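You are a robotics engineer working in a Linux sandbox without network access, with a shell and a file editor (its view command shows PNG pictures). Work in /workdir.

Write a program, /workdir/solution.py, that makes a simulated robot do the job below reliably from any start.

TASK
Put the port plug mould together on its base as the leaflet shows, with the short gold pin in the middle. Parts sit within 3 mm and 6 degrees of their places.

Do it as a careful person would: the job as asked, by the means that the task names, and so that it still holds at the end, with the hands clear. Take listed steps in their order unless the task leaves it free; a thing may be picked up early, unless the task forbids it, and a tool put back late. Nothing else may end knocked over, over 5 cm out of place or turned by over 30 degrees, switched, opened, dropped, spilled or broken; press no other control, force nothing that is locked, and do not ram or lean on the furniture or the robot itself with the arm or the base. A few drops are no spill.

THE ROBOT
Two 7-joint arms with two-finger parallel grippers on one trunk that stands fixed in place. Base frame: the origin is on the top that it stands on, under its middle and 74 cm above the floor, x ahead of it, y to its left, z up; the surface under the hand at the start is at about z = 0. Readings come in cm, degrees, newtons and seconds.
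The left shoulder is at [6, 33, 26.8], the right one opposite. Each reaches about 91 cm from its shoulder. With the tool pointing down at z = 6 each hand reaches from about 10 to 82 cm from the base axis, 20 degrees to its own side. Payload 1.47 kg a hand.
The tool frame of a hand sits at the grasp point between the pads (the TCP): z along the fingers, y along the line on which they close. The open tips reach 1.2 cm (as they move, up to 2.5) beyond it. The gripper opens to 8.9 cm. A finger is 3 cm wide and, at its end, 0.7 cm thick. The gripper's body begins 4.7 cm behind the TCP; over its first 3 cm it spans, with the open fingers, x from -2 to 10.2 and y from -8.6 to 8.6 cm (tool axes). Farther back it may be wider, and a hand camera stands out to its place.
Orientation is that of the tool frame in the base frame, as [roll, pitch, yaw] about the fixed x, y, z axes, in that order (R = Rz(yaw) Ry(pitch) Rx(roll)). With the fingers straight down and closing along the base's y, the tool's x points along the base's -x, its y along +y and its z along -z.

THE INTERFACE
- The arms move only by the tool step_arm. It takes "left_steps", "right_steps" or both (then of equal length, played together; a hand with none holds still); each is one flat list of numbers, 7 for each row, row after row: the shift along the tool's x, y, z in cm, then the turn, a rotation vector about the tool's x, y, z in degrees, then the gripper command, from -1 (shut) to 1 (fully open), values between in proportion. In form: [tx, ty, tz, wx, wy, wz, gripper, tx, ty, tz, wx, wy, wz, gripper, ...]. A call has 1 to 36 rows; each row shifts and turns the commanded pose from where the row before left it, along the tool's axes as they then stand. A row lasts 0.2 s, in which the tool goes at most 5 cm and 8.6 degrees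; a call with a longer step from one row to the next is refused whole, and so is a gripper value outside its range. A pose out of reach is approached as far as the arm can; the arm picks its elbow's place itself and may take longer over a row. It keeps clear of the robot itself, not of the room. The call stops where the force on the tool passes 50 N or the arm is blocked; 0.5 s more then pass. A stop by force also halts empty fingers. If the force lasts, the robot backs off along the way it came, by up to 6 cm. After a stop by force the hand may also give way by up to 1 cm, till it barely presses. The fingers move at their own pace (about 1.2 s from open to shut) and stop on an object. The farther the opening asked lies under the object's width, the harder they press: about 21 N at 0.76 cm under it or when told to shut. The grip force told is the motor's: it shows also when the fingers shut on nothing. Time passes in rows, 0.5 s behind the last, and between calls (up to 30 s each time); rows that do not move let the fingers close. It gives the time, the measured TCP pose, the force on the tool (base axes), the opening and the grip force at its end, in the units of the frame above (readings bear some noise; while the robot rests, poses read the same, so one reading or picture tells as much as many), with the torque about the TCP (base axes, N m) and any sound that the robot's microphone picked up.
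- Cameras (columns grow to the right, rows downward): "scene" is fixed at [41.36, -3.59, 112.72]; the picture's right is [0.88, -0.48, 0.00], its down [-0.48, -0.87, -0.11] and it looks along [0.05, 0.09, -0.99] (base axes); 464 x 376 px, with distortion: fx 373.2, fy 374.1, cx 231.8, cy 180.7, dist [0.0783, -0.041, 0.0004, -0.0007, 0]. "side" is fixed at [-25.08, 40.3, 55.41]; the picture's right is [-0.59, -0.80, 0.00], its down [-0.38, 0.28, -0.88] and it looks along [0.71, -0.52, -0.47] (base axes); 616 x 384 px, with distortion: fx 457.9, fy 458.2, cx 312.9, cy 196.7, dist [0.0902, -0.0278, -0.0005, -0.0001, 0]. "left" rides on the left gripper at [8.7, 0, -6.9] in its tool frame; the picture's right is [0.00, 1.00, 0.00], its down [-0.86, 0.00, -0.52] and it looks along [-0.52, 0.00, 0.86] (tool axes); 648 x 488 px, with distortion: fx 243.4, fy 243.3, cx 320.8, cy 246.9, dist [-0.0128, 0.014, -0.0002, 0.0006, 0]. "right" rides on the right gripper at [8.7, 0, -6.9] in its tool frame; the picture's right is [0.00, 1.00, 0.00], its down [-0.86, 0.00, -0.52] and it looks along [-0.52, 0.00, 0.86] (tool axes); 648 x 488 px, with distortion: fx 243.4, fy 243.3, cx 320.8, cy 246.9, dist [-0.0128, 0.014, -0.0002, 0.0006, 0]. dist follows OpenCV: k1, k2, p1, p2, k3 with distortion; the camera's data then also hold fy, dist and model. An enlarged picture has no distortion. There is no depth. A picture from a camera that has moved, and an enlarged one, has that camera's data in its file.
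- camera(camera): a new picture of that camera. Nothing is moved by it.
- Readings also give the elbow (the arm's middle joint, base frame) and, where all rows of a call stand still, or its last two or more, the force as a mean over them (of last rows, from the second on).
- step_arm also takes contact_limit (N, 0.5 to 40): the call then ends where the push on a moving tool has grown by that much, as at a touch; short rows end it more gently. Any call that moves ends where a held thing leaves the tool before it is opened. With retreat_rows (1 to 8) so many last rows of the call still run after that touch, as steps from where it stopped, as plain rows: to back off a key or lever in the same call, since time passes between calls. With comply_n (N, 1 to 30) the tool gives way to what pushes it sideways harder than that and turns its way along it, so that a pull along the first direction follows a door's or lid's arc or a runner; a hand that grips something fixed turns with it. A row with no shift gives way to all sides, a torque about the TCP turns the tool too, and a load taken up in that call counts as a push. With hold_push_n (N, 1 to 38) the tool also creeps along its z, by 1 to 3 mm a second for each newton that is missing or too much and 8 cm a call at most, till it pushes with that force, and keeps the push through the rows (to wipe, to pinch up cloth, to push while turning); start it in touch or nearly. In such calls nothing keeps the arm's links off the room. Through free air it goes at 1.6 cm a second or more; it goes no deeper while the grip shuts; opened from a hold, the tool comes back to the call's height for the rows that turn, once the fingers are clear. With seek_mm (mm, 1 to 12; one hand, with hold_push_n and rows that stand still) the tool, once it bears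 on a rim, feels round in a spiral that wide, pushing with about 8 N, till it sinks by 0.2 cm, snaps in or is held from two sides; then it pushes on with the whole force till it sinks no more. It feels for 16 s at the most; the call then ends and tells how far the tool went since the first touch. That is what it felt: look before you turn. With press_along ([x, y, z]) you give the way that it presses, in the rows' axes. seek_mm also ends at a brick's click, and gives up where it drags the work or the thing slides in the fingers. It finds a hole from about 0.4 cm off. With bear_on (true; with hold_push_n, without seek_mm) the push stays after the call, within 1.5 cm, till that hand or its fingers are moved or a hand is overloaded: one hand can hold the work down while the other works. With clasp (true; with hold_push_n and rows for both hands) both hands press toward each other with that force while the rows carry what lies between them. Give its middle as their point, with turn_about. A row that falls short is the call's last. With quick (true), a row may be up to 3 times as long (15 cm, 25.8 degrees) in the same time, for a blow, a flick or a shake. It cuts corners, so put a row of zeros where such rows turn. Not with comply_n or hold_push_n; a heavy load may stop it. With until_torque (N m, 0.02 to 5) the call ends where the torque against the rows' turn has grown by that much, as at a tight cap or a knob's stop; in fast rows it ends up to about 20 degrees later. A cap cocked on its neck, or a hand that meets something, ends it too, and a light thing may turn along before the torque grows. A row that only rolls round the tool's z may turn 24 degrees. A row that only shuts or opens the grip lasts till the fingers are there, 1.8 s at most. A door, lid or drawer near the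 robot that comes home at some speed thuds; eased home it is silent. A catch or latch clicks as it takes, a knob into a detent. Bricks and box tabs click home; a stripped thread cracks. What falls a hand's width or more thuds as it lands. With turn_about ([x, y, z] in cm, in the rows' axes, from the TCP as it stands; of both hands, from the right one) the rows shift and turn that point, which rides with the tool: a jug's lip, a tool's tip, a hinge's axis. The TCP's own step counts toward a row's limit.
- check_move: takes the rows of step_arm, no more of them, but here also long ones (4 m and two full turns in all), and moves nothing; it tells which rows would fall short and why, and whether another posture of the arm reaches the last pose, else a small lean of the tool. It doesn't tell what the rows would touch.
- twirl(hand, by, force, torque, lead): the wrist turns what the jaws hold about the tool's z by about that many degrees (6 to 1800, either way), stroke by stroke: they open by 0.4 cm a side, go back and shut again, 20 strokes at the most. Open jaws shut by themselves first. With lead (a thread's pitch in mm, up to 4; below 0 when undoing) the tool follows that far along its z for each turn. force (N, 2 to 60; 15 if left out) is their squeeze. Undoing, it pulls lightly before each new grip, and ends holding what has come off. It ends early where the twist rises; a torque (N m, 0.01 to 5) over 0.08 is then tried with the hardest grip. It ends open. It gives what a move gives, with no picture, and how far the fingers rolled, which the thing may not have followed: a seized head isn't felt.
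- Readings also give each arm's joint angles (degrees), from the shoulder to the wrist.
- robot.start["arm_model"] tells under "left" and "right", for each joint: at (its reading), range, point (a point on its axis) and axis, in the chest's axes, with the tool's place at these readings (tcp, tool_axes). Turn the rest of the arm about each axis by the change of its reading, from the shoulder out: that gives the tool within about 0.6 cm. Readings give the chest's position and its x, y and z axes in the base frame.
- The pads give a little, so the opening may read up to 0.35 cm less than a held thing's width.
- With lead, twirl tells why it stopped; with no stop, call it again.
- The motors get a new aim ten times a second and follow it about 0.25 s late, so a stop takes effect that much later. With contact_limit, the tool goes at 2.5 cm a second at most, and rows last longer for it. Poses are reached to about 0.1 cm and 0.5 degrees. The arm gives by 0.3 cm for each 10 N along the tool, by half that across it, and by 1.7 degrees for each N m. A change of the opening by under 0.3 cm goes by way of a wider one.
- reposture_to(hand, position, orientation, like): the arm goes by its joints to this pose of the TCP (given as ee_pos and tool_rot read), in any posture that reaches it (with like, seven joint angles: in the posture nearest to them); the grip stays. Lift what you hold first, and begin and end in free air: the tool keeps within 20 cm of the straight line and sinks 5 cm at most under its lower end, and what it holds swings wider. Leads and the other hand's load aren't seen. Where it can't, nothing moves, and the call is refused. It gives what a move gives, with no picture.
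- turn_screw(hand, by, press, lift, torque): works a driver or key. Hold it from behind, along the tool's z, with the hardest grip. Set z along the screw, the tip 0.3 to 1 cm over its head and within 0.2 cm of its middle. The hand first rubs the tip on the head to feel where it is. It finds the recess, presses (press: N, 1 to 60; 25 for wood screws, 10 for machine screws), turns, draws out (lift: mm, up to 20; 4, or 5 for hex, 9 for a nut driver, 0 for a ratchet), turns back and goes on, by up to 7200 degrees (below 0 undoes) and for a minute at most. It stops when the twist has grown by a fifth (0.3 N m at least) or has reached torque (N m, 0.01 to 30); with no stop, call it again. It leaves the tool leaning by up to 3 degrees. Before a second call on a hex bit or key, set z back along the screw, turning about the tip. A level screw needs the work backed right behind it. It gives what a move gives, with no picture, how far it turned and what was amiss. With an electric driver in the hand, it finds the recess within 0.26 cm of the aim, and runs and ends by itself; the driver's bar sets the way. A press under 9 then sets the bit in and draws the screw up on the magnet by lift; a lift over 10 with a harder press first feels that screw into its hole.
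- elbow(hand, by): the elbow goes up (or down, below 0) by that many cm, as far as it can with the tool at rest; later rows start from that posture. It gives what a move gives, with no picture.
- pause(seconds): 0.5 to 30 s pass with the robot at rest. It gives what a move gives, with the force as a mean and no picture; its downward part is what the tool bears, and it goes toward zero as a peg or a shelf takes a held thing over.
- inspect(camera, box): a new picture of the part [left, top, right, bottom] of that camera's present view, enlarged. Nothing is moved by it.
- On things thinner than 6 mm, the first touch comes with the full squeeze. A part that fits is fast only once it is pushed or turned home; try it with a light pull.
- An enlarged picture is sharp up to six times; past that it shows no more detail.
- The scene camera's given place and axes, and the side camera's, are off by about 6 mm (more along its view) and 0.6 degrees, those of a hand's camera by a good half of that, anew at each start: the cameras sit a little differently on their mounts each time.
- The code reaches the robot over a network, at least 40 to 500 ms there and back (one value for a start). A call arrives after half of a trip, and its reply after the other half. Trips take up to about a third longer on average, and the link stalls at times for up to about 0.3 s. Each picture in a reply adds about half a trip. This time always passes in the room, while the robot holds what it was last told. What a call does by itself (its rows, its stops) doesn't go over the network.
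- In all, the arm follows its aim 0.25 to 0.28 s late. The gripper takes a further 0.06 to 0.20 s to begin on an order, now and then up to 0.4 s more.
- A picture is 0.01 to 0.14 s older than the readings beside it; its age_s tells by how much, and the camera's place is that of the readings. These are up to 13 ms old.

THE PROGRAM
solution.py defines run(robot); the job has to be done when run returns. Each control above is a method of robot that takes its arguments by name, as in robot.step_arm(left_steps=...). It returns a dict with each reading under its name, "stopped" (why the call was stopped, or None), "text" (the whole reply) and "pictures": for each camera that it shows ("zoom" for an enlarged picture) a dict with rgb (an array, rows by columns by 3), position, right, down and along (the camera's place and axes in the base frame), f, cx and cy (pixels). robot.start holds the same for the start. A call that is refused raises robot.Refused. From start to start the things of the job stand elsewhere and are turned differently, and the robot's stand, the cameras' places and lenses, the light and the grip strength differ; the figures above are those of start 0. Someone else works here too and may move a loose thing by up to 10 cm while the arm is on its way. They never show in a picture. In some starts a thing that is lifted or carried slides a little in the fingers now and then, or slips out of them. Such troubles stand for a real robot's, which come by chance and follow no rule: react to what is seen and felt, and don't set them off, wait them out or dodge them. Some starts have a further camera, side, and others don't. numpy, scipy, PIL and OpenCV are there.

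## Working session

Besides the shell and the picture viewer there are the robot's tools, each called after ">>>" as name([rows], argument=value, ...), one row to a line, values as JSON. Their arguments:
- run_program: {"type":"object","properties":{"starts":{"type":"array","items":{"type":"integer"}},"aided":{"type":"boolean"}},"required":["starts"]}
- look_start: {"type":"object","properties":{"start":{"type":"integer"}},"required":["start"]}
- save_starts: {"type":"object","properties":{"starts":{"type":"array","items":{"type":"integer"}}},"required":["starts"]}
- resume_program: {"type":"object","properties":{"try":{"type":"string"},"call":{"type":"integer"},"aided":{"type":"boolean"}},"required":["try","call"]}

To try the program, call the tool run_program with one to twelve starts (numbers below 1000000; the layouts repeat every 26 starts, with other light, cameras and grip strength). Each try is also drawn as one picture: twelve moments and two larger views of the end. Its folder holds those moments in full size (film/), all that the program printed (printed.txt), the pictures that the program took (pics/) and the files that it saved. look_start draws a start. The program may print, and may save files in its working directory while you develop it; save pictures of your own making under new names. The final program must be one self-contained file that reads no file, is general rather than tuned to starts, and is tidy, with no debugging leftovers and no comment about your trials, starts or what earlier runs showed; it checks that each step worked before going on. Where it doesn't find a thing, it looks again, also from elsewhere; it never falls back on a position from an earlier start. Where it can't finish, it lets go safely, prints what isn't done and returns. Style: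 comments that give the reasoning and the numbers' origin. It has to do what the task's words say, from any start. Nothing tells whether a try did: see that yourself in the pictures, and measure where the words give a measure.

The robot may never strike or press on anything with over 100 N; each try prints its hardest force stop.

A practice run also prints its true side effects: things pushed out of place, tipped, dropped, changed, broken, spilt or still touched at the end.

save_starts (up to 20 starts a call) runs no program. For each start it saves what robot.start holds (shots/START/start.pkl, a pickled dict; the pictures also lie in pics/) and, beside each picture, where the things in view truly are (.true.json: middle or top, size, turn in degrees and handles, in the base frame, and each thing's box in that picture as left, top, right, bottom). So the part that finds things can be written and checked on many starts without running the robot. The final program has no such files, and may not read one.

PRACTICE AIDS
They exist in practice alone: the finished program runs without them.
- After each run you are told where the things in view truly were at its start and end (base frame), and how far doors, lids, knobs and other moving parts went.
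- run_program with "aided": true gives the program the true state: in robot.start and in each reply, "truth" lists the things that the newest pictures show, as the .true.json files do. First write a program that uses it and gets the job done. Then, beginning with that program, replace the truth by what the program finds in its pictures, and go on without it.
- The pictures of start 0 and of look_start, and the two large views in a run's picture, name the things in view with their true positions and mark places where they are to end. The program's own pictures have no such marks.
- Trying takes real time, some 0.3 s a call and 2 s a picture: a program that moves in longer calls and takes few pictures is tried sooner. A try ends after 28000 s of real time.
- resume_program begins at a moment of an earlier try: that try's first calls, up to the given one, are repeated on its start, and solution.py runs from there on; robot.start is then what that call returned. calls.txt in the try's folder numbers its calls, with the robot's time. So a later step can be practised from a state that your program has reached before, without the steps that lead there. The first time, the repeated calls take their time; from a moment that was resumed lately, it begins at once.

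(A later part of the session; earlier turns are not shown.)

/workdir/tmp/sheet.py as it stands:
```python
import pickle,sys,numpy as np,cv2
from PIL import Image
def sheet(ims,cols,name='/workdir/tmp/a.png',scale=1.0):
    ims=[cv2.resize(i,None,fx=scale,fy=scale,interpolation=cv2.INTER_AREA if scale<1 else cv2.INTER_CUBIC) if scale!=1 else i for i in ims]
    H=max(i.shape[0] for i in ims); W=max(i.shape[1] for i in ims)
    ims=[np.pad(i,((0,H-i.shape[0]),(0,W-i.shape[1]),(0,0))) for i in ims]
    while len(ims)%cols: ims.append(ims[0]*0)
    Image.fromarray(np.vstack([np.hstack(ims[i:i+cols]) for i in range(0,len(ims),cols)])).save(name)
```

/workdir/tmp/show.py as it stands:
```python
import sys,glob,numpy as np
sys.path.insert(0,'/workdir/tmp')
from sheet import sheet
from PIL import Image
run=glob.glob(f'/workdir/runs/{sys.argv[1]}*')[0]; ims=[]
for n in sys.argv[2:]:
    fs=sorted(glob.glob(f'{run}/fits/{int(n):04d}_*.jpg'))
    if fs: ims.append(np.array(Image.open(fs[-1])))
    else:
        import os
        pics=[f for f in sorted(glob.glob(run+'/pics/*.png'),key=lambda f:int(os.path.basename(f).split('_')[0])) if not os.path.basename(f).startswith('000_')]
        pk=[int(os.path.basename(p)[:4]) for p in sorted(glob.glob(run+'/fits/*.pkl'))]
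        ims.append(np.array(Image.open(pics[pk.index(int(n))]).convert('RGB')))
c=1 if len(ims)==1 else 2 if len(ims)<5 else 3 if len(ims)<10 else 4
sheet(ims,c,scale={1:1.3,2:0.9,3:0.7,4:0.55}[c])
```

```bash
cd /workdir && awk '/=== step/{f=1} f' runs/010_start16/log.txt | grep -v "share 0.[0-3]" | cut -c1-200 | tail -42; grep "fit core_insert" runs/010_start16/log.txt | cut -c1-150 | head -12
```

```text
[130 t117 c16] === step ejector plate left 0 (71.16,25.85,-0.03 yaw119.2 lean0.0)
[131 t120 c16] rows l n1  (59.23,37.53,30.88 yaw-60.8 lean10.2) off [-0.01  0.01 -0.03] [0.13 0.18 0.12] F [-0.3, 0.0, 0.0] w 7.06 q [  0  15  -1  84  -9  86 -61] 
[132 t121 c16] swing l x1 (71.19,25.85,16.96 yaw-60.8 lean0.2) off [ 0.04 -0.03  0.07] q [  6  41   0  68   0  71 -54] dq [ 0  0  0 -1  0  1  0] F [-0.3, -0.4, 0.0] w 7.06 
[133 t121 c16] fit core_plate [133] (54.83,15.88,0.08 yaw52.8 lean0.0) d [ 0.05 -0.15  0.  ] [-0.   0.   0.2] share 0.93 n244
[133 t121 c16] fit ejector_plate [133] (71.08,25.80,-0.03 yaw119.2 lean0.0) d [-0.08 -0.05  0.  ] [ 0.    0.   -0.05] share 0.94 n208
[133 t121 c16] fit retainer_plate [133] (61.41,49.00,0.00 yaw82.3 lean0.0) d [ 0.13 -0.01 -0.  ] [ 0.    0.   -0.01] share 0.93 n163
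[134 t121 c16] fit ejector_plate [134] (71.08,25.77,0.01 yaw119.2 lean0.0) d [0.05 0.05 0.01] [0.   0.   0.02] share 0.95 n208
[135 t128 c16] rows l n9 {'contact_limit': 4} (71.02,25.87,4.23 yaw-60.8 lean0.0) off [ 0.    0.05 -0.11] [ 0.13  0.19 -0.03] F [0.3, -0.2, 0.5] w 7.06 q [  6  48   1  77  -1  55 -54] 
[136 t128 c16] SETBACK the ejector plate is not where it was
[137 t130 c16] rows l n9  (71.02,25.73,18.00 yaw-60.8 lean0.0) off [ 0.   -0.09  0.  ] [ 0.13  0.19 -0.03] F [-0.5, 0.7, -1.1] w 7.06 q [  6  40   1  68  -1  72 -54] 
[138 t133 c16] swing l x1 (57.99,20.06,30.93 yaw25.2 lean10.0) off [0.02 0.02 0.02] q [14 19 -3 78  7 91 35] dq [ 3  0 -3  0  1  0 -1] F [0.1, 0.6, -0.3] w 7.06 
[143 t133 c17] fit core_insert [143] (16.54,5.24,-0.00 yaw-0.0 lean0.0) d [ 0.06  0.14 -0.  ] [ 0. -0. -0.] share 0.74 n58
[144 t137 c17] swing l x1 (42.10,-1.86,24.13 yaw10.7 lean25.0) off [-0.08 -0.11 -0.06] q [34 20  2 89 17 89 43] dq [-1  0  2  0 -1  0  1] F [0.1, -0.5, 0.1] w 7.06 
[147 t140 c17] swing l x1 (56.87,13.57,30.92 yaw-87.0 lean10.1) off [-0.   -0.    0.01] q [ 24  17   1  81  -9  86 -61] dq [-1  0  1  0 -1  0  0] F [-0.2, 0.2, 0.5] w 7.06 
[149 t140 c17] fit ejector_plate [149] (78.29,30.18,-0.05 yaw119.6 lean0.0) d [ 0.09  0.02 -0.05] [-0.    0.   -0.44] share 0.94 n211
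[149 t140 c18] === step ejector plate left -15 (78.29,30.18,-0.05 yaw119.6 lean0.0)
[150 t142 c18] rows l n1  (56.86,13.56,30.91 yaw-86.9 lean10.1) off [-0.01 -0.01 -0.  ] [ 0.11 -0.19  0.2 ] F [0.2, -0.2, 0.7] w 7.06 q [ 24  17   1  81  -9  86 -61] 
[151 t147 c18] swing l x1 (78.16,30.29,17.20 yaw119.7 lean14.8) off [-0.06 -0.   -0.01] q [  0  53  -3  50  17  71 113] dq [ 1  0 -2  0  2  1 -1] F [0.6, 0.2, -0.6] w 7.06 
[152 t147 c18] fit core_plate [152] (54.76,15.95,0.08 yaw52.7 lean0.0) d [-0.02 -0.08  0.  ] [ 0.   -0.    0.15] share 0.94 n185
[152 t147 c18] fit ejector_plate [152] (78.26,30.19,-0.05 yaw119.6 lean0.0) d [-0.03  0.01  0.  ] [-0.   -0.   -0.01] share 0.93 n208
[153 t147 c18] fit ejector_plate [153] (78.24,30.17,-0.01 yaw119.6 lean0.0) d [-0.05 -0.01 -0.01] [ 0.  0. -0.] share 0.97 n208
[154 t153 c18] rows l n8 {'contact_limit': 4} (78.29,30.32,4.73 yaw119.5 lean15.2) off [0.06 0.04 0.  ] [ 0.09 -0.16  0.13] F [0.0, -0.3, 0.0] w 7.06 q [  0  59  -3  60  19  55 108] 
[155 t153 c18] fit ejector_plate [155] (78.26,30.10,-0.01 yaw119.5 lean0.0) d [ 0.02  0.03 -0.01] [-0.   -0.   -0.03] share 0.92 n208
[156 t155 c18] rows l n1 {'contact_limit': 4} (78.14,30.20,2.70 yaw119.6 lean15.3) off [ 0.    0.03 -0.  ] [-0.26 -0.14  0.15] F [0.7, -0.7, 1.0] w 7.06 q [  0  61  -2  60  19  54 108] 
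[157 t155 c18] fit ejector_plate [157] (78.26,30.12,0.04 yaw119.5 lean0.0) d [0.   0.03 0.04] [-0.   -0.   -0.04] share 0.98 n208
[158 t158 c18] rows l n1  (78.08,30.20,2.64 yaw119.7 lean15.1) off [-0.06  0.03 -0.06] [-0.09 -0.04  0.25] F [0.9, -0.1, 0.3] w 5.63 q [  0  61  -2  60  19  54 108] 
[158 t158 c18] gripped ejector plate 5.63 27.8 [-0.05  0.   -0.1 ]
[159 t159 c18] rows l n5  (78.10,30.17,4.66 yaw119.7 lean15.1) off [-0.04 -0.   -0.06] [-0.14  0.04  0.23] F [-0.1, -0.6, -1.9] w 5.63 q [  0  59  -3  60  19  56 109] 
[160 t162 c18] rows l n9  (78.31,30.06,15.04 yaw119.1 lean15.1) off [ 0.17 -0.11 -2.21] [ 0.1  -0.38 -0.24] F [0.9, -0.1, 1.1] w 0.0 q [  0  53  -4  53  18  68 111] stopped in row 9 (left hand): the h
[160 t162 c18] SETBACK the ejector plate has left the fingers
[30 t21 c6] fit core_insert [30] (25.29,5.47,-0.00 yaw0.0 lean0.0) d [ 0.08 -0.06 -0.  ] [ 0. -0.  0.] share 0.77 n75
[31 t21 c6] fit core_insert [31] (16.61,5.48,0.00 yaw0.0 lean0.0) d [-0.1  -0.05  0.  ] [-0.  0.  0.] share 0.54 n63
[32 t21 c6] fit core_insert [32] (28.36,-7.77,-0.00 yaw0.0 lean0.0) d [ 0.13  0.11 -0.  ] [-0.  0.  0.] share 0.17 n46
[33 t21 c6] fit core_insert [33] (28.79,-14.14,0.00 yaw0.0 lean0.0) d [ 0.02 -0.06  0.  ] [-0.  0.  0.] share 0.39 n75
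[34 t21 c6] fit core_insert [34] (28.79,-14.11,0.00 yaw-0.0 lean0.0) d [-0.08  0.07  0.  ] [-0.  0. -0.] share 0.51 n75
[48 t33 c8] fit core_insert [48] (16.56,5.33,-0.00 yaw0.0 lean0.0) d [-0.04 -0.08 -0.  ] [ 0. -0.  0.] share 0.57 n75
[63 t48 c10] fit core_insert [63] (17.38,5.15,0.00 yaw-0.0 lean0.0) d [-0.08  0.01  0.  ] [ 0. -0. -0.] share 0.32 n74
[64 t48 c10] fit core_insert [64] (25.14,5.44,-0.00 yaw-0.0 lean0.0) d [ 0.09  0.01 -0.  ] [ 0. -0. -0.] share 0.90 n51
[65 t48 c10] fit core_insert [65] (17.26,5.07,0.00 yaw-0.0 lean0.0) d [-0.12 -0.1   0.  ] [ 0. -0. -0.] share 0.27 n74
[74 t55 c11] fit core_insert [74] (40.59,27.63,0.00 yaw0.0 lean0.0) d [-0.08  0.04  0.  ] [0. 0. 0.] share 0.24 n72
[75 t55 c11] fit core_insert [75] (37.07,24.81,0.00 yaw-0.0 lean0.0) d [-0.09  0.15  0.  ] [ 0.  0. -0.] share 0.18 n38
[76 t55 c11] fit core_insert [76] (39.41,23.97,0.00 yaw0.0 lean0.0) d [-0.23  0.27  0.  ] [-0. -0.  0.] share 0.21 n56
```

```bash
cd /workdir && python3 tmp/show.py 010_start16 31 48 63 34 143 157; grep -o "stopped in row 9.*" runs/010_start16/log.txt | head; tail -3 runs/010_start16/calls.txt
```

```text
stopped in row 9 (left hand): the held thing left the tool; the commanded pose is now the measured one
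158 157.5 s step_arm
159 159.2 s step_arm
160 161.6 s step_arm
```

View /workdir/tmp/a.png

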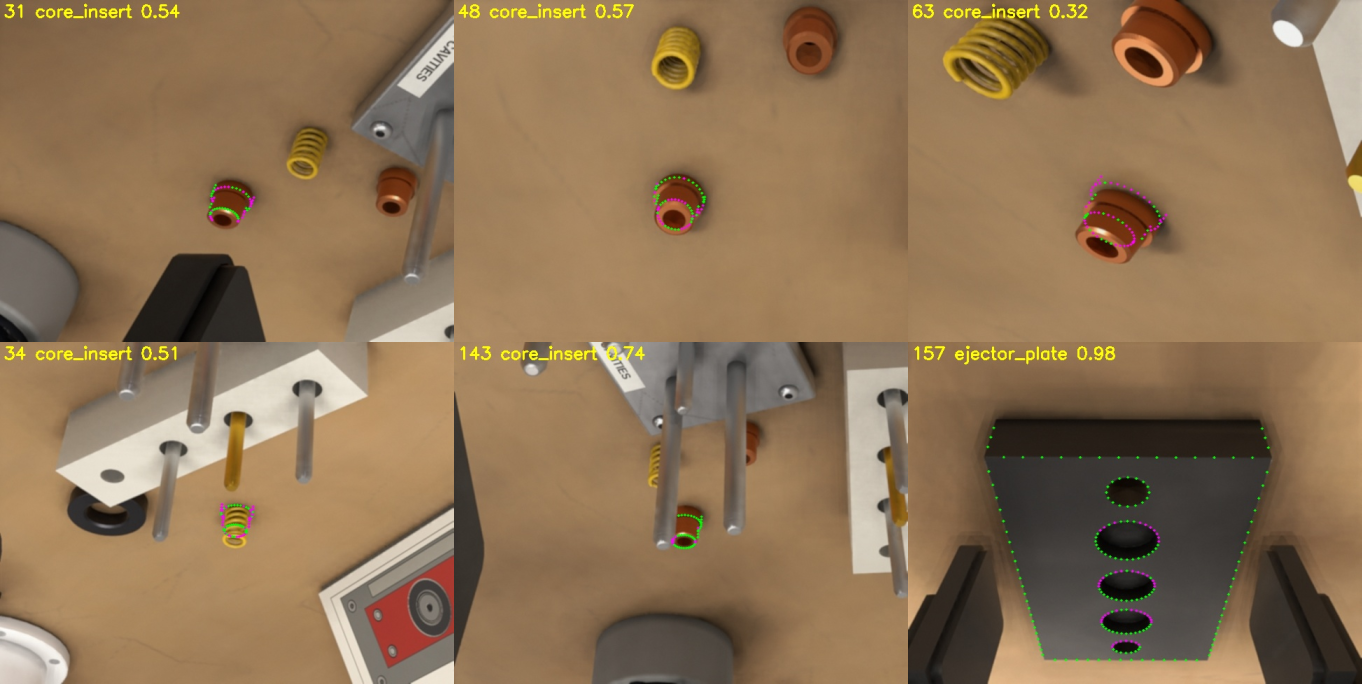

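```bash
cd /workdir && wc -l src/*.py dev/*.py && cat src/10_geometry.py src/20_parts.py src/25_body.py
```

```text
   202 src/10_geometry.py
   139 src/20_parts.py
   125 src/25_body.py
   297 src/30_vision.py
   247 src/40_plan.py
   140 src/50_rig.py
   203 src/60_scene.py
   163 src/70_hands.py
     4 dev/build.py
    56 dev/debug.py
     9 dev/ed.py
     8 dev/exp1.py
    28 dev/exp2.py
    14 dev/exp3.py
    33 dev/fit0.py
    33 dev/kin0.py
    72 dev/lib.py
   102 dev/meas.py
    65 dev/mini.py
  1940 total
import itertools
import math

import cv2
import numpy as np
from scipy.spatial.transform import Rotation


# ---------------------------------------------------------------------------
# Poses: 4 x 4 matrices in the robot's base frame, in cm and degrees
# ---------------------------------------------------------------------------

def frame(rotation=None, place=(0, 0, 0)):
    pose = np.eye(4)
    if rotation is not None:
        pose[:3, :3] = rotation
    pose[:3, 3] = place
    return pose


def shift(x=0.0, y=0.0, z=0.0):
    return frame(place=(x, y, z))


def turn(axis, degrees):
    i = "xyz".index(axis)
    j, k = (i + 1) % 3, (i + 2) % 3
    pose = np.eye(4)
    pose[j, j] = pose[k, k] = math.cos(math.radians(degrees))
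    pose[k, j] = math.sin(math.radians(degrees))
    pose[j, k] = -pose[k, j]
    return pose


def flat(x, y, yaw=0.0, z=0.0):
    return shift(x, y, z) @ turn("z", yaw)


def inverse(pose):
    return frame(pose[:3, :3].T, -pose[:3, :3].T @ pose[:3, 3])


def moved(pose, points):
    return np.asarray(points, float) @ pose[:3, :3].T + pose[:3, 3]


def nudged(pose, step, pivot):
    """The pose shifted by step[:3] and turned by step[3:] (radians) about the pivot."""
    spin = cv2.Rodrigues(np.array(step[3:], float))[0]
    return frame(spin, pivot + step[:3] - spin @ pivot) @ pose


def twist(rotation):
    """Rotation vector in degrees."""
    return Rotation.from_matrix(rotation[..., :3, :3]).as_rotvec(degrees=True)


def yaw_of(pose):
    return math.degrees(math.atan2(pose[1, 0], pose[0, 0]))


def lean_of(pose):
    return math.degrees(math.acos(np.clip(pose[2, 2], -1, 1)))


def wrapped(degrees, period=360):
    return (degrees + period / 2) % period - period / 2


def length(vectors):
    return np.linalg.norm(vectors, axis=-1)


def grid(*axes):
    return np.stack(np.meshgrid(*axes, indexing="ij"), -1).reshape(-1, len(axes))


def spaced(low, high, step):
    return np.linspace(low, high, int(math.ceil((high - low) / step)) + 1)


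def cross(a, b):
    """np.cross, without its overhead on small arrays."""
    i, j = [1, 2, 0], [2, 0, 1]
    return a[..., i] * b[..., j] - a[..., j] * b[..., i]


class Shape:
    """Solids that hide and block things, and the edges that show on them.

    boxes: x0, x1, y0, y1, z0, z1     rods: x, y, radius, z0, z1
    balls: x, y, z, radius            rims: x, y, radius, z (circles that show)
    """

    def __init__(self, boxes=(), rods=(), balls=(), rims=(), lines=()):
        self.boxes = np.array(boxes, float).reshape(-1, 3, 2)
        self.rods = np.array(rods, float).reshape(-1, 5)
        self.balls = np.array(balls, float).reshape(-1, 4)
        self.rims, self.lines = list(rims), list(lines)
        self._creases = self._skin = None

    @staticmethod
    def _along(a, b, count):
        a, b = np.array(a, float), np.array(b, float)
        share = (np.arange(count)[:, None] + 1) / (count + 1)
        return np.hstack([a + share * (b - a), np.tile((b - a) / length(b - a), (count, 1))])

    def edges(self, eye):
        """Points on the edges, seen from the eye, and the edges' directions there."""
        if self._creases is None:
            lines = list(self.lines)
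            for box in self.boxes:
                lines += [(a, b) for a, b in itertools.combinations(grid(*box), 2) if np.sum(a != b) == 1]
            parts = [self._along(a, b, int(np.clip(2.5 * math.dist(a, b), 3, 30))) for a, b in lines]
            for x, y, radius, z in self.rims:
                t = np.linspace(0, 2 * np.pi, 16 if radius < 0.6 else 32, endpoint=False)
                c, s, zero = np.cos(t), np.sin(t), 0 * t
                parts.append(np.column_stack([x + radius * c, y + radius * s, z + zero, -s, c, zero]))
            self._creases = np.vstack(parts)
        parts = [self._creases]
        for x, y, radius, z0, z1 in self.rods:
            away = math.hypot(eye[0] - x, eye[1] - y)
            if away > 2 * radius:
                toward, side = math.atan2(eye[1] - y, eye[0] - x), math.acos(radius / away)
                for t in (toward + side, toward - side):
                    at = (x + radius * math.cos(t), y + radius * math.sin(t))
                    parts.append(self._along((*at, z0), (*at, z1), int(np.clip(4 * (z1 - z0), 3, 16))))
        parts = np.vstack(parts)
        return parts[:, :3], parts[:, 3:]

    def hides(self, points, eye, grow=0.0):
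        """Which of the points lie behind or inside a solid, seen from the eye."""
        start, way = points[:, None], (eye - points)[:, None] + 1e-9
        hidden = np.zeros(len(points), bool)
        if len(self.boxes):
            a, b = (self.boxes[:, :, 0] - grow - start) / way, (self.boxes[:, :, 1] + grow - start) / way
            enter, leave = np.minimum(a, b).max(2), np.maximum(a, b).min(2)
            hidden |= (np.maximum(enter, 0) < np.minimum(leave, 1)).any(1)
        if len(self.rods):
            off, speed = start[..., :2] - self.rods[:, :2], (way[..., :2] ** 2).sum(2)
            nearest = -(off * way[..., :2]).sum(2) / speed
            half = np.sqrt(np.maximum(nearest ** 2 - ((off ** 2).sum(2) - (self.rods[:, 2] + grow) ** 2) / speed, 0))
            a = (self.rods[:, 3] - grow - start[..., 2]) / way[..., 2]
            b = (self.rods[:, 4] + grow - start[..., 2]) / way[..., 2]
            enter = np.maximum(nearest - half, np.minimum(a, b))
            leave = np.minimum(nearest + half, np.maximum(a, b))
            hidden |= (np.maximum(enter, 0) < np.minimum(leave, 1)).any(1)
        if len(self.balls):
            off = self.balls[:, :3] - start
            share = np.clip((off * way).sum(2) / (way ** 2).sum(2), 0, 1)
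            hidden |= (length(off - share[..., None] * way) < self.balls[:, 3] + grow).any(1)
        return hidden

    def distance(self, points):
        """How far each point is from the nearest solid (below 0 inside it)."""
        points = np.asarray(points)[..., None, :]
        nearest = np.full(points.shape[:-2], np.inf)
        overs = []
        if len(self.boxes):
            overs.append(np.maximum(self.boxes[:, :, 0] - points, points - self.boxes[:, :, 1]))
        if len(self.rods):
            height = np.maximum(self.rods[:, 3] - points[..., 2], points[..., 2] - self.rods[:, 4])
            overs.append(np.stack([length(points[..., :2] - self.rods[:, :2]) - self.rods[:, 2], height], -1))
        for over in overs:
            nearest = np.minimum(nearest, (length(np.maximum(over, 0)) + np.minimum(over.max(-1), 0)).min(-1))
        if len(self.balls):
            nearest = np.minimum(nearest, (length(points - self.balls[:, :3]) - self.balls[:, 3]).min(-1))
        return nearest

    def corners(self):
        """The corners of the boxes, and twelve points round each end of each rod."""
        t = np.arange(12) * np.pi / 6
        return np.vstack([grid(*box) for box in self.boxes] + [
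            np.column_stack([x + radius * np.cos(t), y + radius * np.sin(t), z + 0 * t])
            for x, y, radius, *ends in self.rods for z in ends])

    def skin(self):
        """Points on the surface, closer together than a finger is thick (0.7 cm)."""
        if self._skin is None:
            parts = []
            for box in self.boxes:
                points = grid(*[spaced(low, high, 0.65) for low, high in box])
                parts.append(points[((points == box[:, 0]) | (points == box[:, 1])).any(1)])
            for x, y, radius, z0, z1 in self.rods:
                t, z = grid(spaced(0, 2 * np.pi, min(0.5 / radius, np.pi / 4))[1:], spaced(z0, z1, 0.65)).T
                parts.append(np.column_stack([x + radius * np.cos(t), y + radius * np.sin(t), z]))
            self._skin = np.vstack(parts)
        return self._skin


class Thing:
    """A shape at a pose."""

    def __init__(self, shape, pose=None):
        self.shape, self.pose = shape, np.eye(4) if pose is None else pose

    def hides(self, points, eye, grow=0.0):
        back = inverse(self.pose)
        return self.shape.hides(moved(back, points), moved(back, eye), grow)

    def distance(self, points):
        return self.shape.distance(moved(inverse(self.pose), points))


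# ---------------------------------------------------------------------------
# The kit. Sizes were measured on close pictures from a calibrated hand camera.
# Each thing's origin is the middle of its foot; x is the mould's long way.
# ---------------------------------------------------------------------------

# Tints as log(R/G), log(B/G), log brightness. WOOD is the table's usual one; the
# others are relative to the table's in the same picture, in light and in shade.
WOOD = np.array([0.21, -0.29])
COLOURS = {
    "wood": [(0, 0, 0), (0.03, -0.03, -0.6), (-0.06, 0.1, 0.1)],
    "dark": [(-0.19, 0.3, -1.0)],
    "grey": [(-0.19, 0.28, -0.2)],
    "white": [(-0.19, 0.26, 0.35)],
    "blue": [(-0.7, 0.77, 0), (-0.45, 0.6, 0)],
    "green": [(-0.72, -0.11, -0.3), (-0.45, 0.0, -0.2)],
    "red": [(0.76, 0.14, 0), (0.45, 0.2, 0)],
    "yellow": [(0.03, -0.7, 0), (0.03, -1.2, -0.2)],
    "copper": [(0.3, -0.3, -0.2), (0.6, -0.5, -0.6)],
}
METAL = ("dark", "grey", "white")
# How far a hand camera may sit off its given place: cm, then radians.
MOUNT_ERROR = np.array([0.3, 0.3, 0.5, 0.006, 0.006, 0.006])

PILLARS = [(x, y) for x in (-6.2, 6.2) for y in (-1.7, 1.7)]
GUIDES = [(-3.7, 0), (3.7, 0)]
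CAVITIES = [(-2.0, 0), (2.0, 0)]
MIDDLE = [(0, 0)]
PILLAR_TOP = 11.2


class Kind:
    """What a part looks like, and how it is held: across its y, by its top."""

    def __init__(self, name, shape, colours, width=0.0, bite=0.0):
        self.name, self.shape, self.colours = name, shape, colours
        self.width = width    # between the pads
        self.bite = bite      # how far the finger tips reach down its sides
        self.height = shape.corners()[:, 2].max()
        self.radius = length(shape.corners()[:, :2]).max()
        self.round = not len(shape.boxes)


class Part(Thing):
    def __init__(self, kind, pose, foot=0.0):
        super().__init__(kind.shape, pose)
        self.kind = kind
        self.foot = foot    # the height over the table of what it rests on

    @property
    def upright(self):
        return lean_of(self.pose) < 10

    def resting(self):
        """Its pose, brought to the height at which it ought to rest."""
        return shift(z=self.foot - moved(self.pose, self.shape.corners())[:, 2].min()) @ self.pose


def holes(places, radius, z):
    return [(x, y, radius, z) for x, y in places]


def plate(name, size, colours, bores, bite):
    x, y, z = size
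    rims = [rim for places, radius in bores for rim in holes(places, radius, z)]
    return Kind(name, Shape([(-x / 2, x / 2, -y / 2, y / 2, 0, z)], rims=rims), colours, y, bite)


def pin(name, height, colours):
    shape = Shape(rods=[(0, 0, 0.7, 0, 0.4), (0, 0, 0.4, 0.4, height - 0.3), (0, 0, 0.26, height - 0.01, height)],
                  rims=[(0, 0, 0.7, 0.4), (0, 0, 0.27, height)])
    return Kind(name, shape, colours, 0.8, 1.9)


# The base's edges are bevelled, so its outline shows a little lower than its top.
BASE = Kind("base", Shape(
    [(-9.94, 9.94, -4.7, 4.7, 0, 1.44)],
    rods=[(x, y, 0.49, 1.6, 10.5) for x, y in PILLARS] + [(x, y, 0.39, 1.6, 5.4) for x, y in GUIDES]
    + [(x, y, 0.29, PILLAR_TOP - 0.01, PILLAR_TOP) for x, y in PILLARS],
    rims=holes(PILLARS, 0.295, PILLAR_TOP) + holes(GUIDES, 0.23, 5.88)), METAL)
RACK_HOLES = [(x, 0) for x in (-6.75, -2.25, 2.25, 6.75)]
RACK_FLOOR = 2.6
RACK = plate("pin rack", (18.05, 4.44, 4.0), ("white", "grey"), [(RACK_HOLES, 0.75)], 0)
# The leaflet is an A3 board that leans back over its flat foot; its origin is on its front edge.
LEAFLET = Shape([(-21, 21, 0, 30.2, -0.1, 0)])
LEAFLET_STANCE = shift(z=0.25) @ turn("x", 90 - 28.8)
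LEAFLET_FOOT = Shape([(-21, 21, 0, 18.5, 0, 0.25)])
# The base is screwed to the table. In its frame, with y toward the leaflet, the top runs between
# these corners; the wall rises behind the high y, and a partition beyond the low x.
TABLE_LOW, TABLE_HIGH = np.array([-61.5, -39.4]), np.array([61.5, 49.2])

EJECTOR = plate("ejector plate", (9.4, 5.6, 1.2), ("dark", "grey"), [(GUIDES, 0.45), (CAVITIES + MIDDLE, 0.75)], 1.0)
GOLD_PIN = pin("gold pin", 5.6, ("yellow", "copper"))
STEEL_PIN = pin("ejector pin", 6.8, METAL)
RETAINER = plate("retainer plate", (9.4, 5.6, 1.0), ("blue",), [(GUIDES + CAVITIES + MIDDLE, 0.445)], 0.82)
SPRING = Kind("spring", Shape(rods=[(0, 0, 0.76, 0, 2.15)],
                              rims=[(0, 0, 0.8, 0.16), (0, 0, 0.77, 2.21), (0, 0, 0.52, 2.21)]),
              ("yellow",), 1.54, 1.3)
SPACER = plate("spacer block", (2.6, 5.6, 4.6), METAL, [([(0, -1.7), (0, 1.7)], 0.57)], 1.4)
CORE = plate("core plate", (15, 5.6, 1.8), ("white", "grey"), [(PILLARS, 0.55), (MIDDLE, 0.44), (CAVITIES, 1.03)], 1.5)
INSERT = Kind("core insert", Shape(rods=[(0, 0, 1.0, 0, 0.8), (0, 0, 0.83, 0.8, 1.88), (0, 0, 0.69, 1.99, 2.0)],
                                   rims=[(0, 0, 1.0, 0.8), (0, 0, 0.7, 2.0), (0, 0, 0.455, 2.0)]),
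              ("copper",), 1.66, 0.9)
CAVITY = plate("cavity plate", (15, 5.6, 2.2), ("green",), [(PILLARS, 0.565), (MIDDLE, 0.665)], 1.8)
COVER = plate("cover plate", (15, 5.6, 1.2), ("red",), [(PILLARS, 0.565), (MIDDLE, 0.665)], 1.0)
BUSH = Kind("sprue bush", Shape(rods=[(0, 0, 0.6, 0, 3.4), (0, 0, 1.29, 3.4, 4.46), (0, 0, 1.14, 4.59, 4.6)],
                                rims=[(0, 0, 1.29, 3.4), (0, 0, 1.15, 4.6), (0, 0, 0.345, 4.6)]),
            METAL, 2.6, 1.0)
RING = Kind("locating ring", Shape(rods=[(0, 0, 2.48, 0, 1.15)], rims=[(0, 0, 2.45, 1.15), (0, 0, 1.46, 1.15)]),
            ("dark", "grey"), 5.0, 0.95)


class Step:
    """One part's seat: x along its host's long way, and heights over the table.

    The host is the thing whose holes or pins say where the part must go; entry is the
    height of the part's foot at which it first meets them.
    """

    def __init__(self, kind, x, foot, entry, host=BASE):
        self.kind, self.x, self.foot, self.entry, self.host = kind, x, foot, entry, host


# The leaflet's order. The gold pin goes in before the longer two, which would stand in the fingers' way.
STEPS = [
    Step(EJECTOR, 0, 1.6, 5.9),
    Step(GOLD_PIN, 0, 2.4, 2.8, EJECTOR),
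    Step(STEEL_PIN, -2.0, 2.4, 2.8, EJECTOR), Step(STEEL_PIN, 2.0, 2.4, 2.8, EJECTOR),
    Step(RETAINER, 0, 2.8, 9.2, EJECTOR),
    Step(SPRING, -3.7, 3.8, 5.9), Step(SPRING, 3.7, 3.8, 5.9),
    Step(SPACER, -6.2, 1.6, PILLAR_TOP), Step(SPACER, 6.2, 1.6, PILLAR_TOP),
    Step(CORE, 0, 6.2, PILLAR_TOP),
    Step(INSERT, -2.0, 7.2, 9.2, CORE), Step(INSERT, 2.0, 7.2, 9.2, CORE),
    Step(CAVITY, 0, 8.0, PILLAR_TOP),
    Step(COVER, 0, 10.2, PILLAR_TOP),
    Step(BUSH, 0, 8.0, 11.4, COVER),
    Step(RING, 0, 11.4, 12.6, BUSH),
]


# ---------------------------------------------------------------------------
# The robot's body, measured on pictures of it from the fixed cameras
# ---------------------------------------------------------------------------

HANDS = ("left", "right")
FULL_OPENING = 8.88
WRIST = 24.7    # from the TCP back to the flange's axis crossing
# Balls that cover the right arm with all joints at 0 (the left is its mirror image):
# the link they ride on (0 is the fixed foot), x, y, z from the shoulder, radius.
ARM_BALLS = np.array([
    (0, 0, 0, -24, 6.3), (0, 0, 0, -19, 5.4), (0, 0, 0, -14, 5.4), (0, 0, 0, -8, 5.4),
    (1, 0, 0, 0, 5.5), (1, 0, -2, 0, 5.5),
    (2, 0, 7.5, 0, 5.5), (2, 0, 7, 5, 5.2), (2, 0, 4, 10, 5), (2, 0, 8, 14, 4.2), (2, 0, 0, 14, 5),
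    (3, 0, 0, 20, 5), (3, 2.5, 0, 25, 5), (3, 5.25, 0, 29.3, 5), (3, 5.25, 2, 29.3, 5),
    (4, 5.25, -7, 29.3, 5), (4, 3, -6.5, 34, 5), (4, -2.5, 0, 36, 4.8), (4, -1, -3, 39, 4.5), (4, -2.5, 0, 43, 4.5),
    (5, -2.5, 0, 48, 4.5), (5, -2.5, -3, 52, 4), (5, -2.5, -7, 57, 3.2), (5, -2.5, -7, 63.5, 3.8),
    (6, -2.5, 0, 63.5, 4.8), (6, -10.1, 0, 63.5, 4.8), (6, -10.1, 0, 69, 4.8)])
# Between the arms stands a mast on a round foot and a bracket; it leans away from the table.
MAST = Shape([(-4, 7, -2.9, 2.9, 7.5, 11.4)], rods=[(0, 0, 5.1, 0, 5.5), (0, 0, 4, 5.5, 7.5), (-7.3, 0, 3.9, 7.5, 12.3)],
             balls=[(-0.26 * rise, 0, 11 + rise, max(2.1, rise / 9)) for rise in range(0, 76, 2)])


def finger_tips(opening):
    """How far the tips reach beyond the TCP: each finger swings on a 5.5 cm link."""
    return math.sqrt(5.5 ** 2 - (opening / 2 - 0.9) ** 2) - 2.97


def gripper(opening):
    """The hand's shape in the tool frame."""
    y, tip = opening / 2, finger_tips(opening)
    finger = [(-1.6, 1.6, y, y + 0.7, tip - 4.1, tip),                    # pad
              (-0.9, 0.9, y + 0.7, y + 1.3, tip - 4.1, tip - 0.9),        # its back
              (-1.5, 1.5, y + 0.3, y + 2.5, tip - 5.6, tip - 3.7),        # knuckles
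              (-1.5, 1.5, y + 0.3, y + 3.9, tip - 8.5, tip - 5.2)]
    mirrored = [(x0, x1, -y1, -y0, z0, z1) for x0, x1, y0, y1, z0, z1 in finger]
    body = [(-2.0, 2.0, -5.0, 5.0, -7.7, -4.7), (-3.0, 3.0, -5.6, 5.6, -10.5, -7.7), (-3.8, 3.8, -5.6, 5.6, -17, -10.5),
            (-5.7, -3.6, -1.7, 1.7, -12.6, -8.2), (3.0, 8.0, -1.2, 1.2, -12.6, -8.4),    # a plug, the camera's strut
            (7.6, 8.6, -1.25, 1.25, -9.6, -7.0), (8.6, 11.0, -1.25, 1.25, -9.6, -6.3)]   # the camera
    return Shape(finger + mirrored + body)


def fingers_and_nose(opening):
    """The part of the hand that its own camera can see."""
    return Shape(gripper(opening).boxes[:9])


class Chain:
    """One arm's kinematics, for many postures at once (n x 7 joint angles)."""

    def __init__(self, start, hand):
        model = start["arm_model"][hand]
        chest = frame(np.array(start["chest axes"], float).T, start["chest position"])
        self.at, self.range = np.array(model["at"], float), np.array(model["range"], float)
        self.points = moved(chest, model["point"])
        self.axes = np.array(model["axis"]) @ chest[:3, :3].T
        self.axes /= length(self.axes)[:, None]
        self.skews = np.array([np.cross(np.eye(3), axis) for axis in self.axes])
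        self.rest = chest @ frame(Rotation.from_matrix(np.array(model["tool_axes"]).T).as_matrix(), model["tcp"])
        self.shoulder, self.side = self.points[0], 1 if hand == "right" else -1
        self.link_of, self.radii = ARM_BALLS[:, 0].astype(int), ARM_BALLS[:, 4]
        centres = np.column_stack([ARM_BALLS[:, 1:4] * (1, self.side, 1) + self.shoulder, np.ones(len(ARM_BALLS))])
        self.centres = np.linalg.solve(self.links(np.zeros((1, 7)))[0, self.link_of], centres[..., None])

    def links(self, postures):
        """How the foot and each link have moved from where the model describes them."""
        angles = np.radians(postures - self.at)[..., None, None]
        joints = np.tile(np.eye(4), (len(postures), 8, 1, 1))
        spins = np.eye(3) + np.sin(angles) * self.skews + (1 - np.cos(angles)) * (self.skews @ self.skews)
        joints[:, 1:, :3, :3] = spins
        joints[:, 1:, :3, 3] = self.points - (spins @ self.points[..., None])[..., 0]
        for i in range(2, 8):
            joints[:, i] = joints[:, i - 1] @ joints[:, i]
        return joints

    def tools(self, postures):
        return self.links(postures)[:, 7] @ self.rest

    def balls(self, postures):
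        return (self.links(postures)[:, self.link_of] @ self.centres)[..., :3, 0]

    def solve(self, goals, postures, swivel=True):
        """Postures near the given ones that reach the goals, and which of them do.

        Without swivel the third joint stays as given, which settles the elbow's place.
        """
        postures = np.array(postures, float)
        busy = np.arange(len(postures))
        # Stay 8 degrees off the joints' ends, where the controller swings the elbow about.
        low, high = self.range[:, 0] + 8, self.range[:, 1] - 8
        for _ in range(40):
            links = self.links(postures[busy])
            tools = links[:, 7] @ self.rest
            # A radian weighs as much as 30 cm, about the hand's length.
            errors = np.hstack([goals[busy, :3, 3] - tools[:, :3, 3],
                                30 * np.radians(twist(goals[busy, :3, :3] @ tools[:, :3, :3].transpose(0, 2, 1)))])
            open_ = length(errors) > 0.02
            busy, links, tools, errors = busy[open_], links[open_, :7], tools[open_], errors[open_]
            if not len(busy):
                break
            axes = (links[..., :3, :3] @ self.axes[..., None])[..., 0]
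            points = (links[..., :3, :3] @ self.points[..., None])[..., 0] + links[..., :3, 3]
            effect = np.concatenate([cross(axes, tools[:, None, :3, 3] - points), 30 * axes], 2)
            effect[:, 2] *= swivel
            steps = (effect @ np.linalg.solve(effect.transpose(0, 2, 1) @ effect + np.eye(6), errors[..., None]))[..., 0]
            steps /= np.maximum(1, np.abs(steps).max(1, keepdims=True) / 0.4)
            postures[busy] = np.clip(postures[busy] + np.degrees(steps), low, high)
        return postures, ~np.isin(np.arange(len(postures)), busy)

    def guesses(self, goals, swivel):
        """Elbow-up postures that face the goals, to start solving from."""
        wrists = goals[:, :3, 3] - WRIST * goals[:, :3, 2] - self.shoulder
        facing = np.degrees(np.arctan2(wrists[:, 1], wrists[:, 0]))
        # The last joint reads 0 with the camera on the hand's far side; the tool's y tells its heading.
        heading = np.degrees(np.arctan2(goals[:, 0, 1], -goals[:, 1, 1]))
        out = length(wrists[:, :2])
        postures = np.zeros((len(goals), 7))
        postures[:, 0] = facing * self.side - swivel
        postures[:, 1] = np.interp(out, (10, 40, 70), (-45, 0, 60))
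        postures[:, 2] = swivel
        postures[:, 3] = np.interp(out, (10, 40, 70), (165, 125, 50))
        postures[:, 5] = 60
        postures[:, 6] = wrapped(facing - heading) * self.side
        return postures
```

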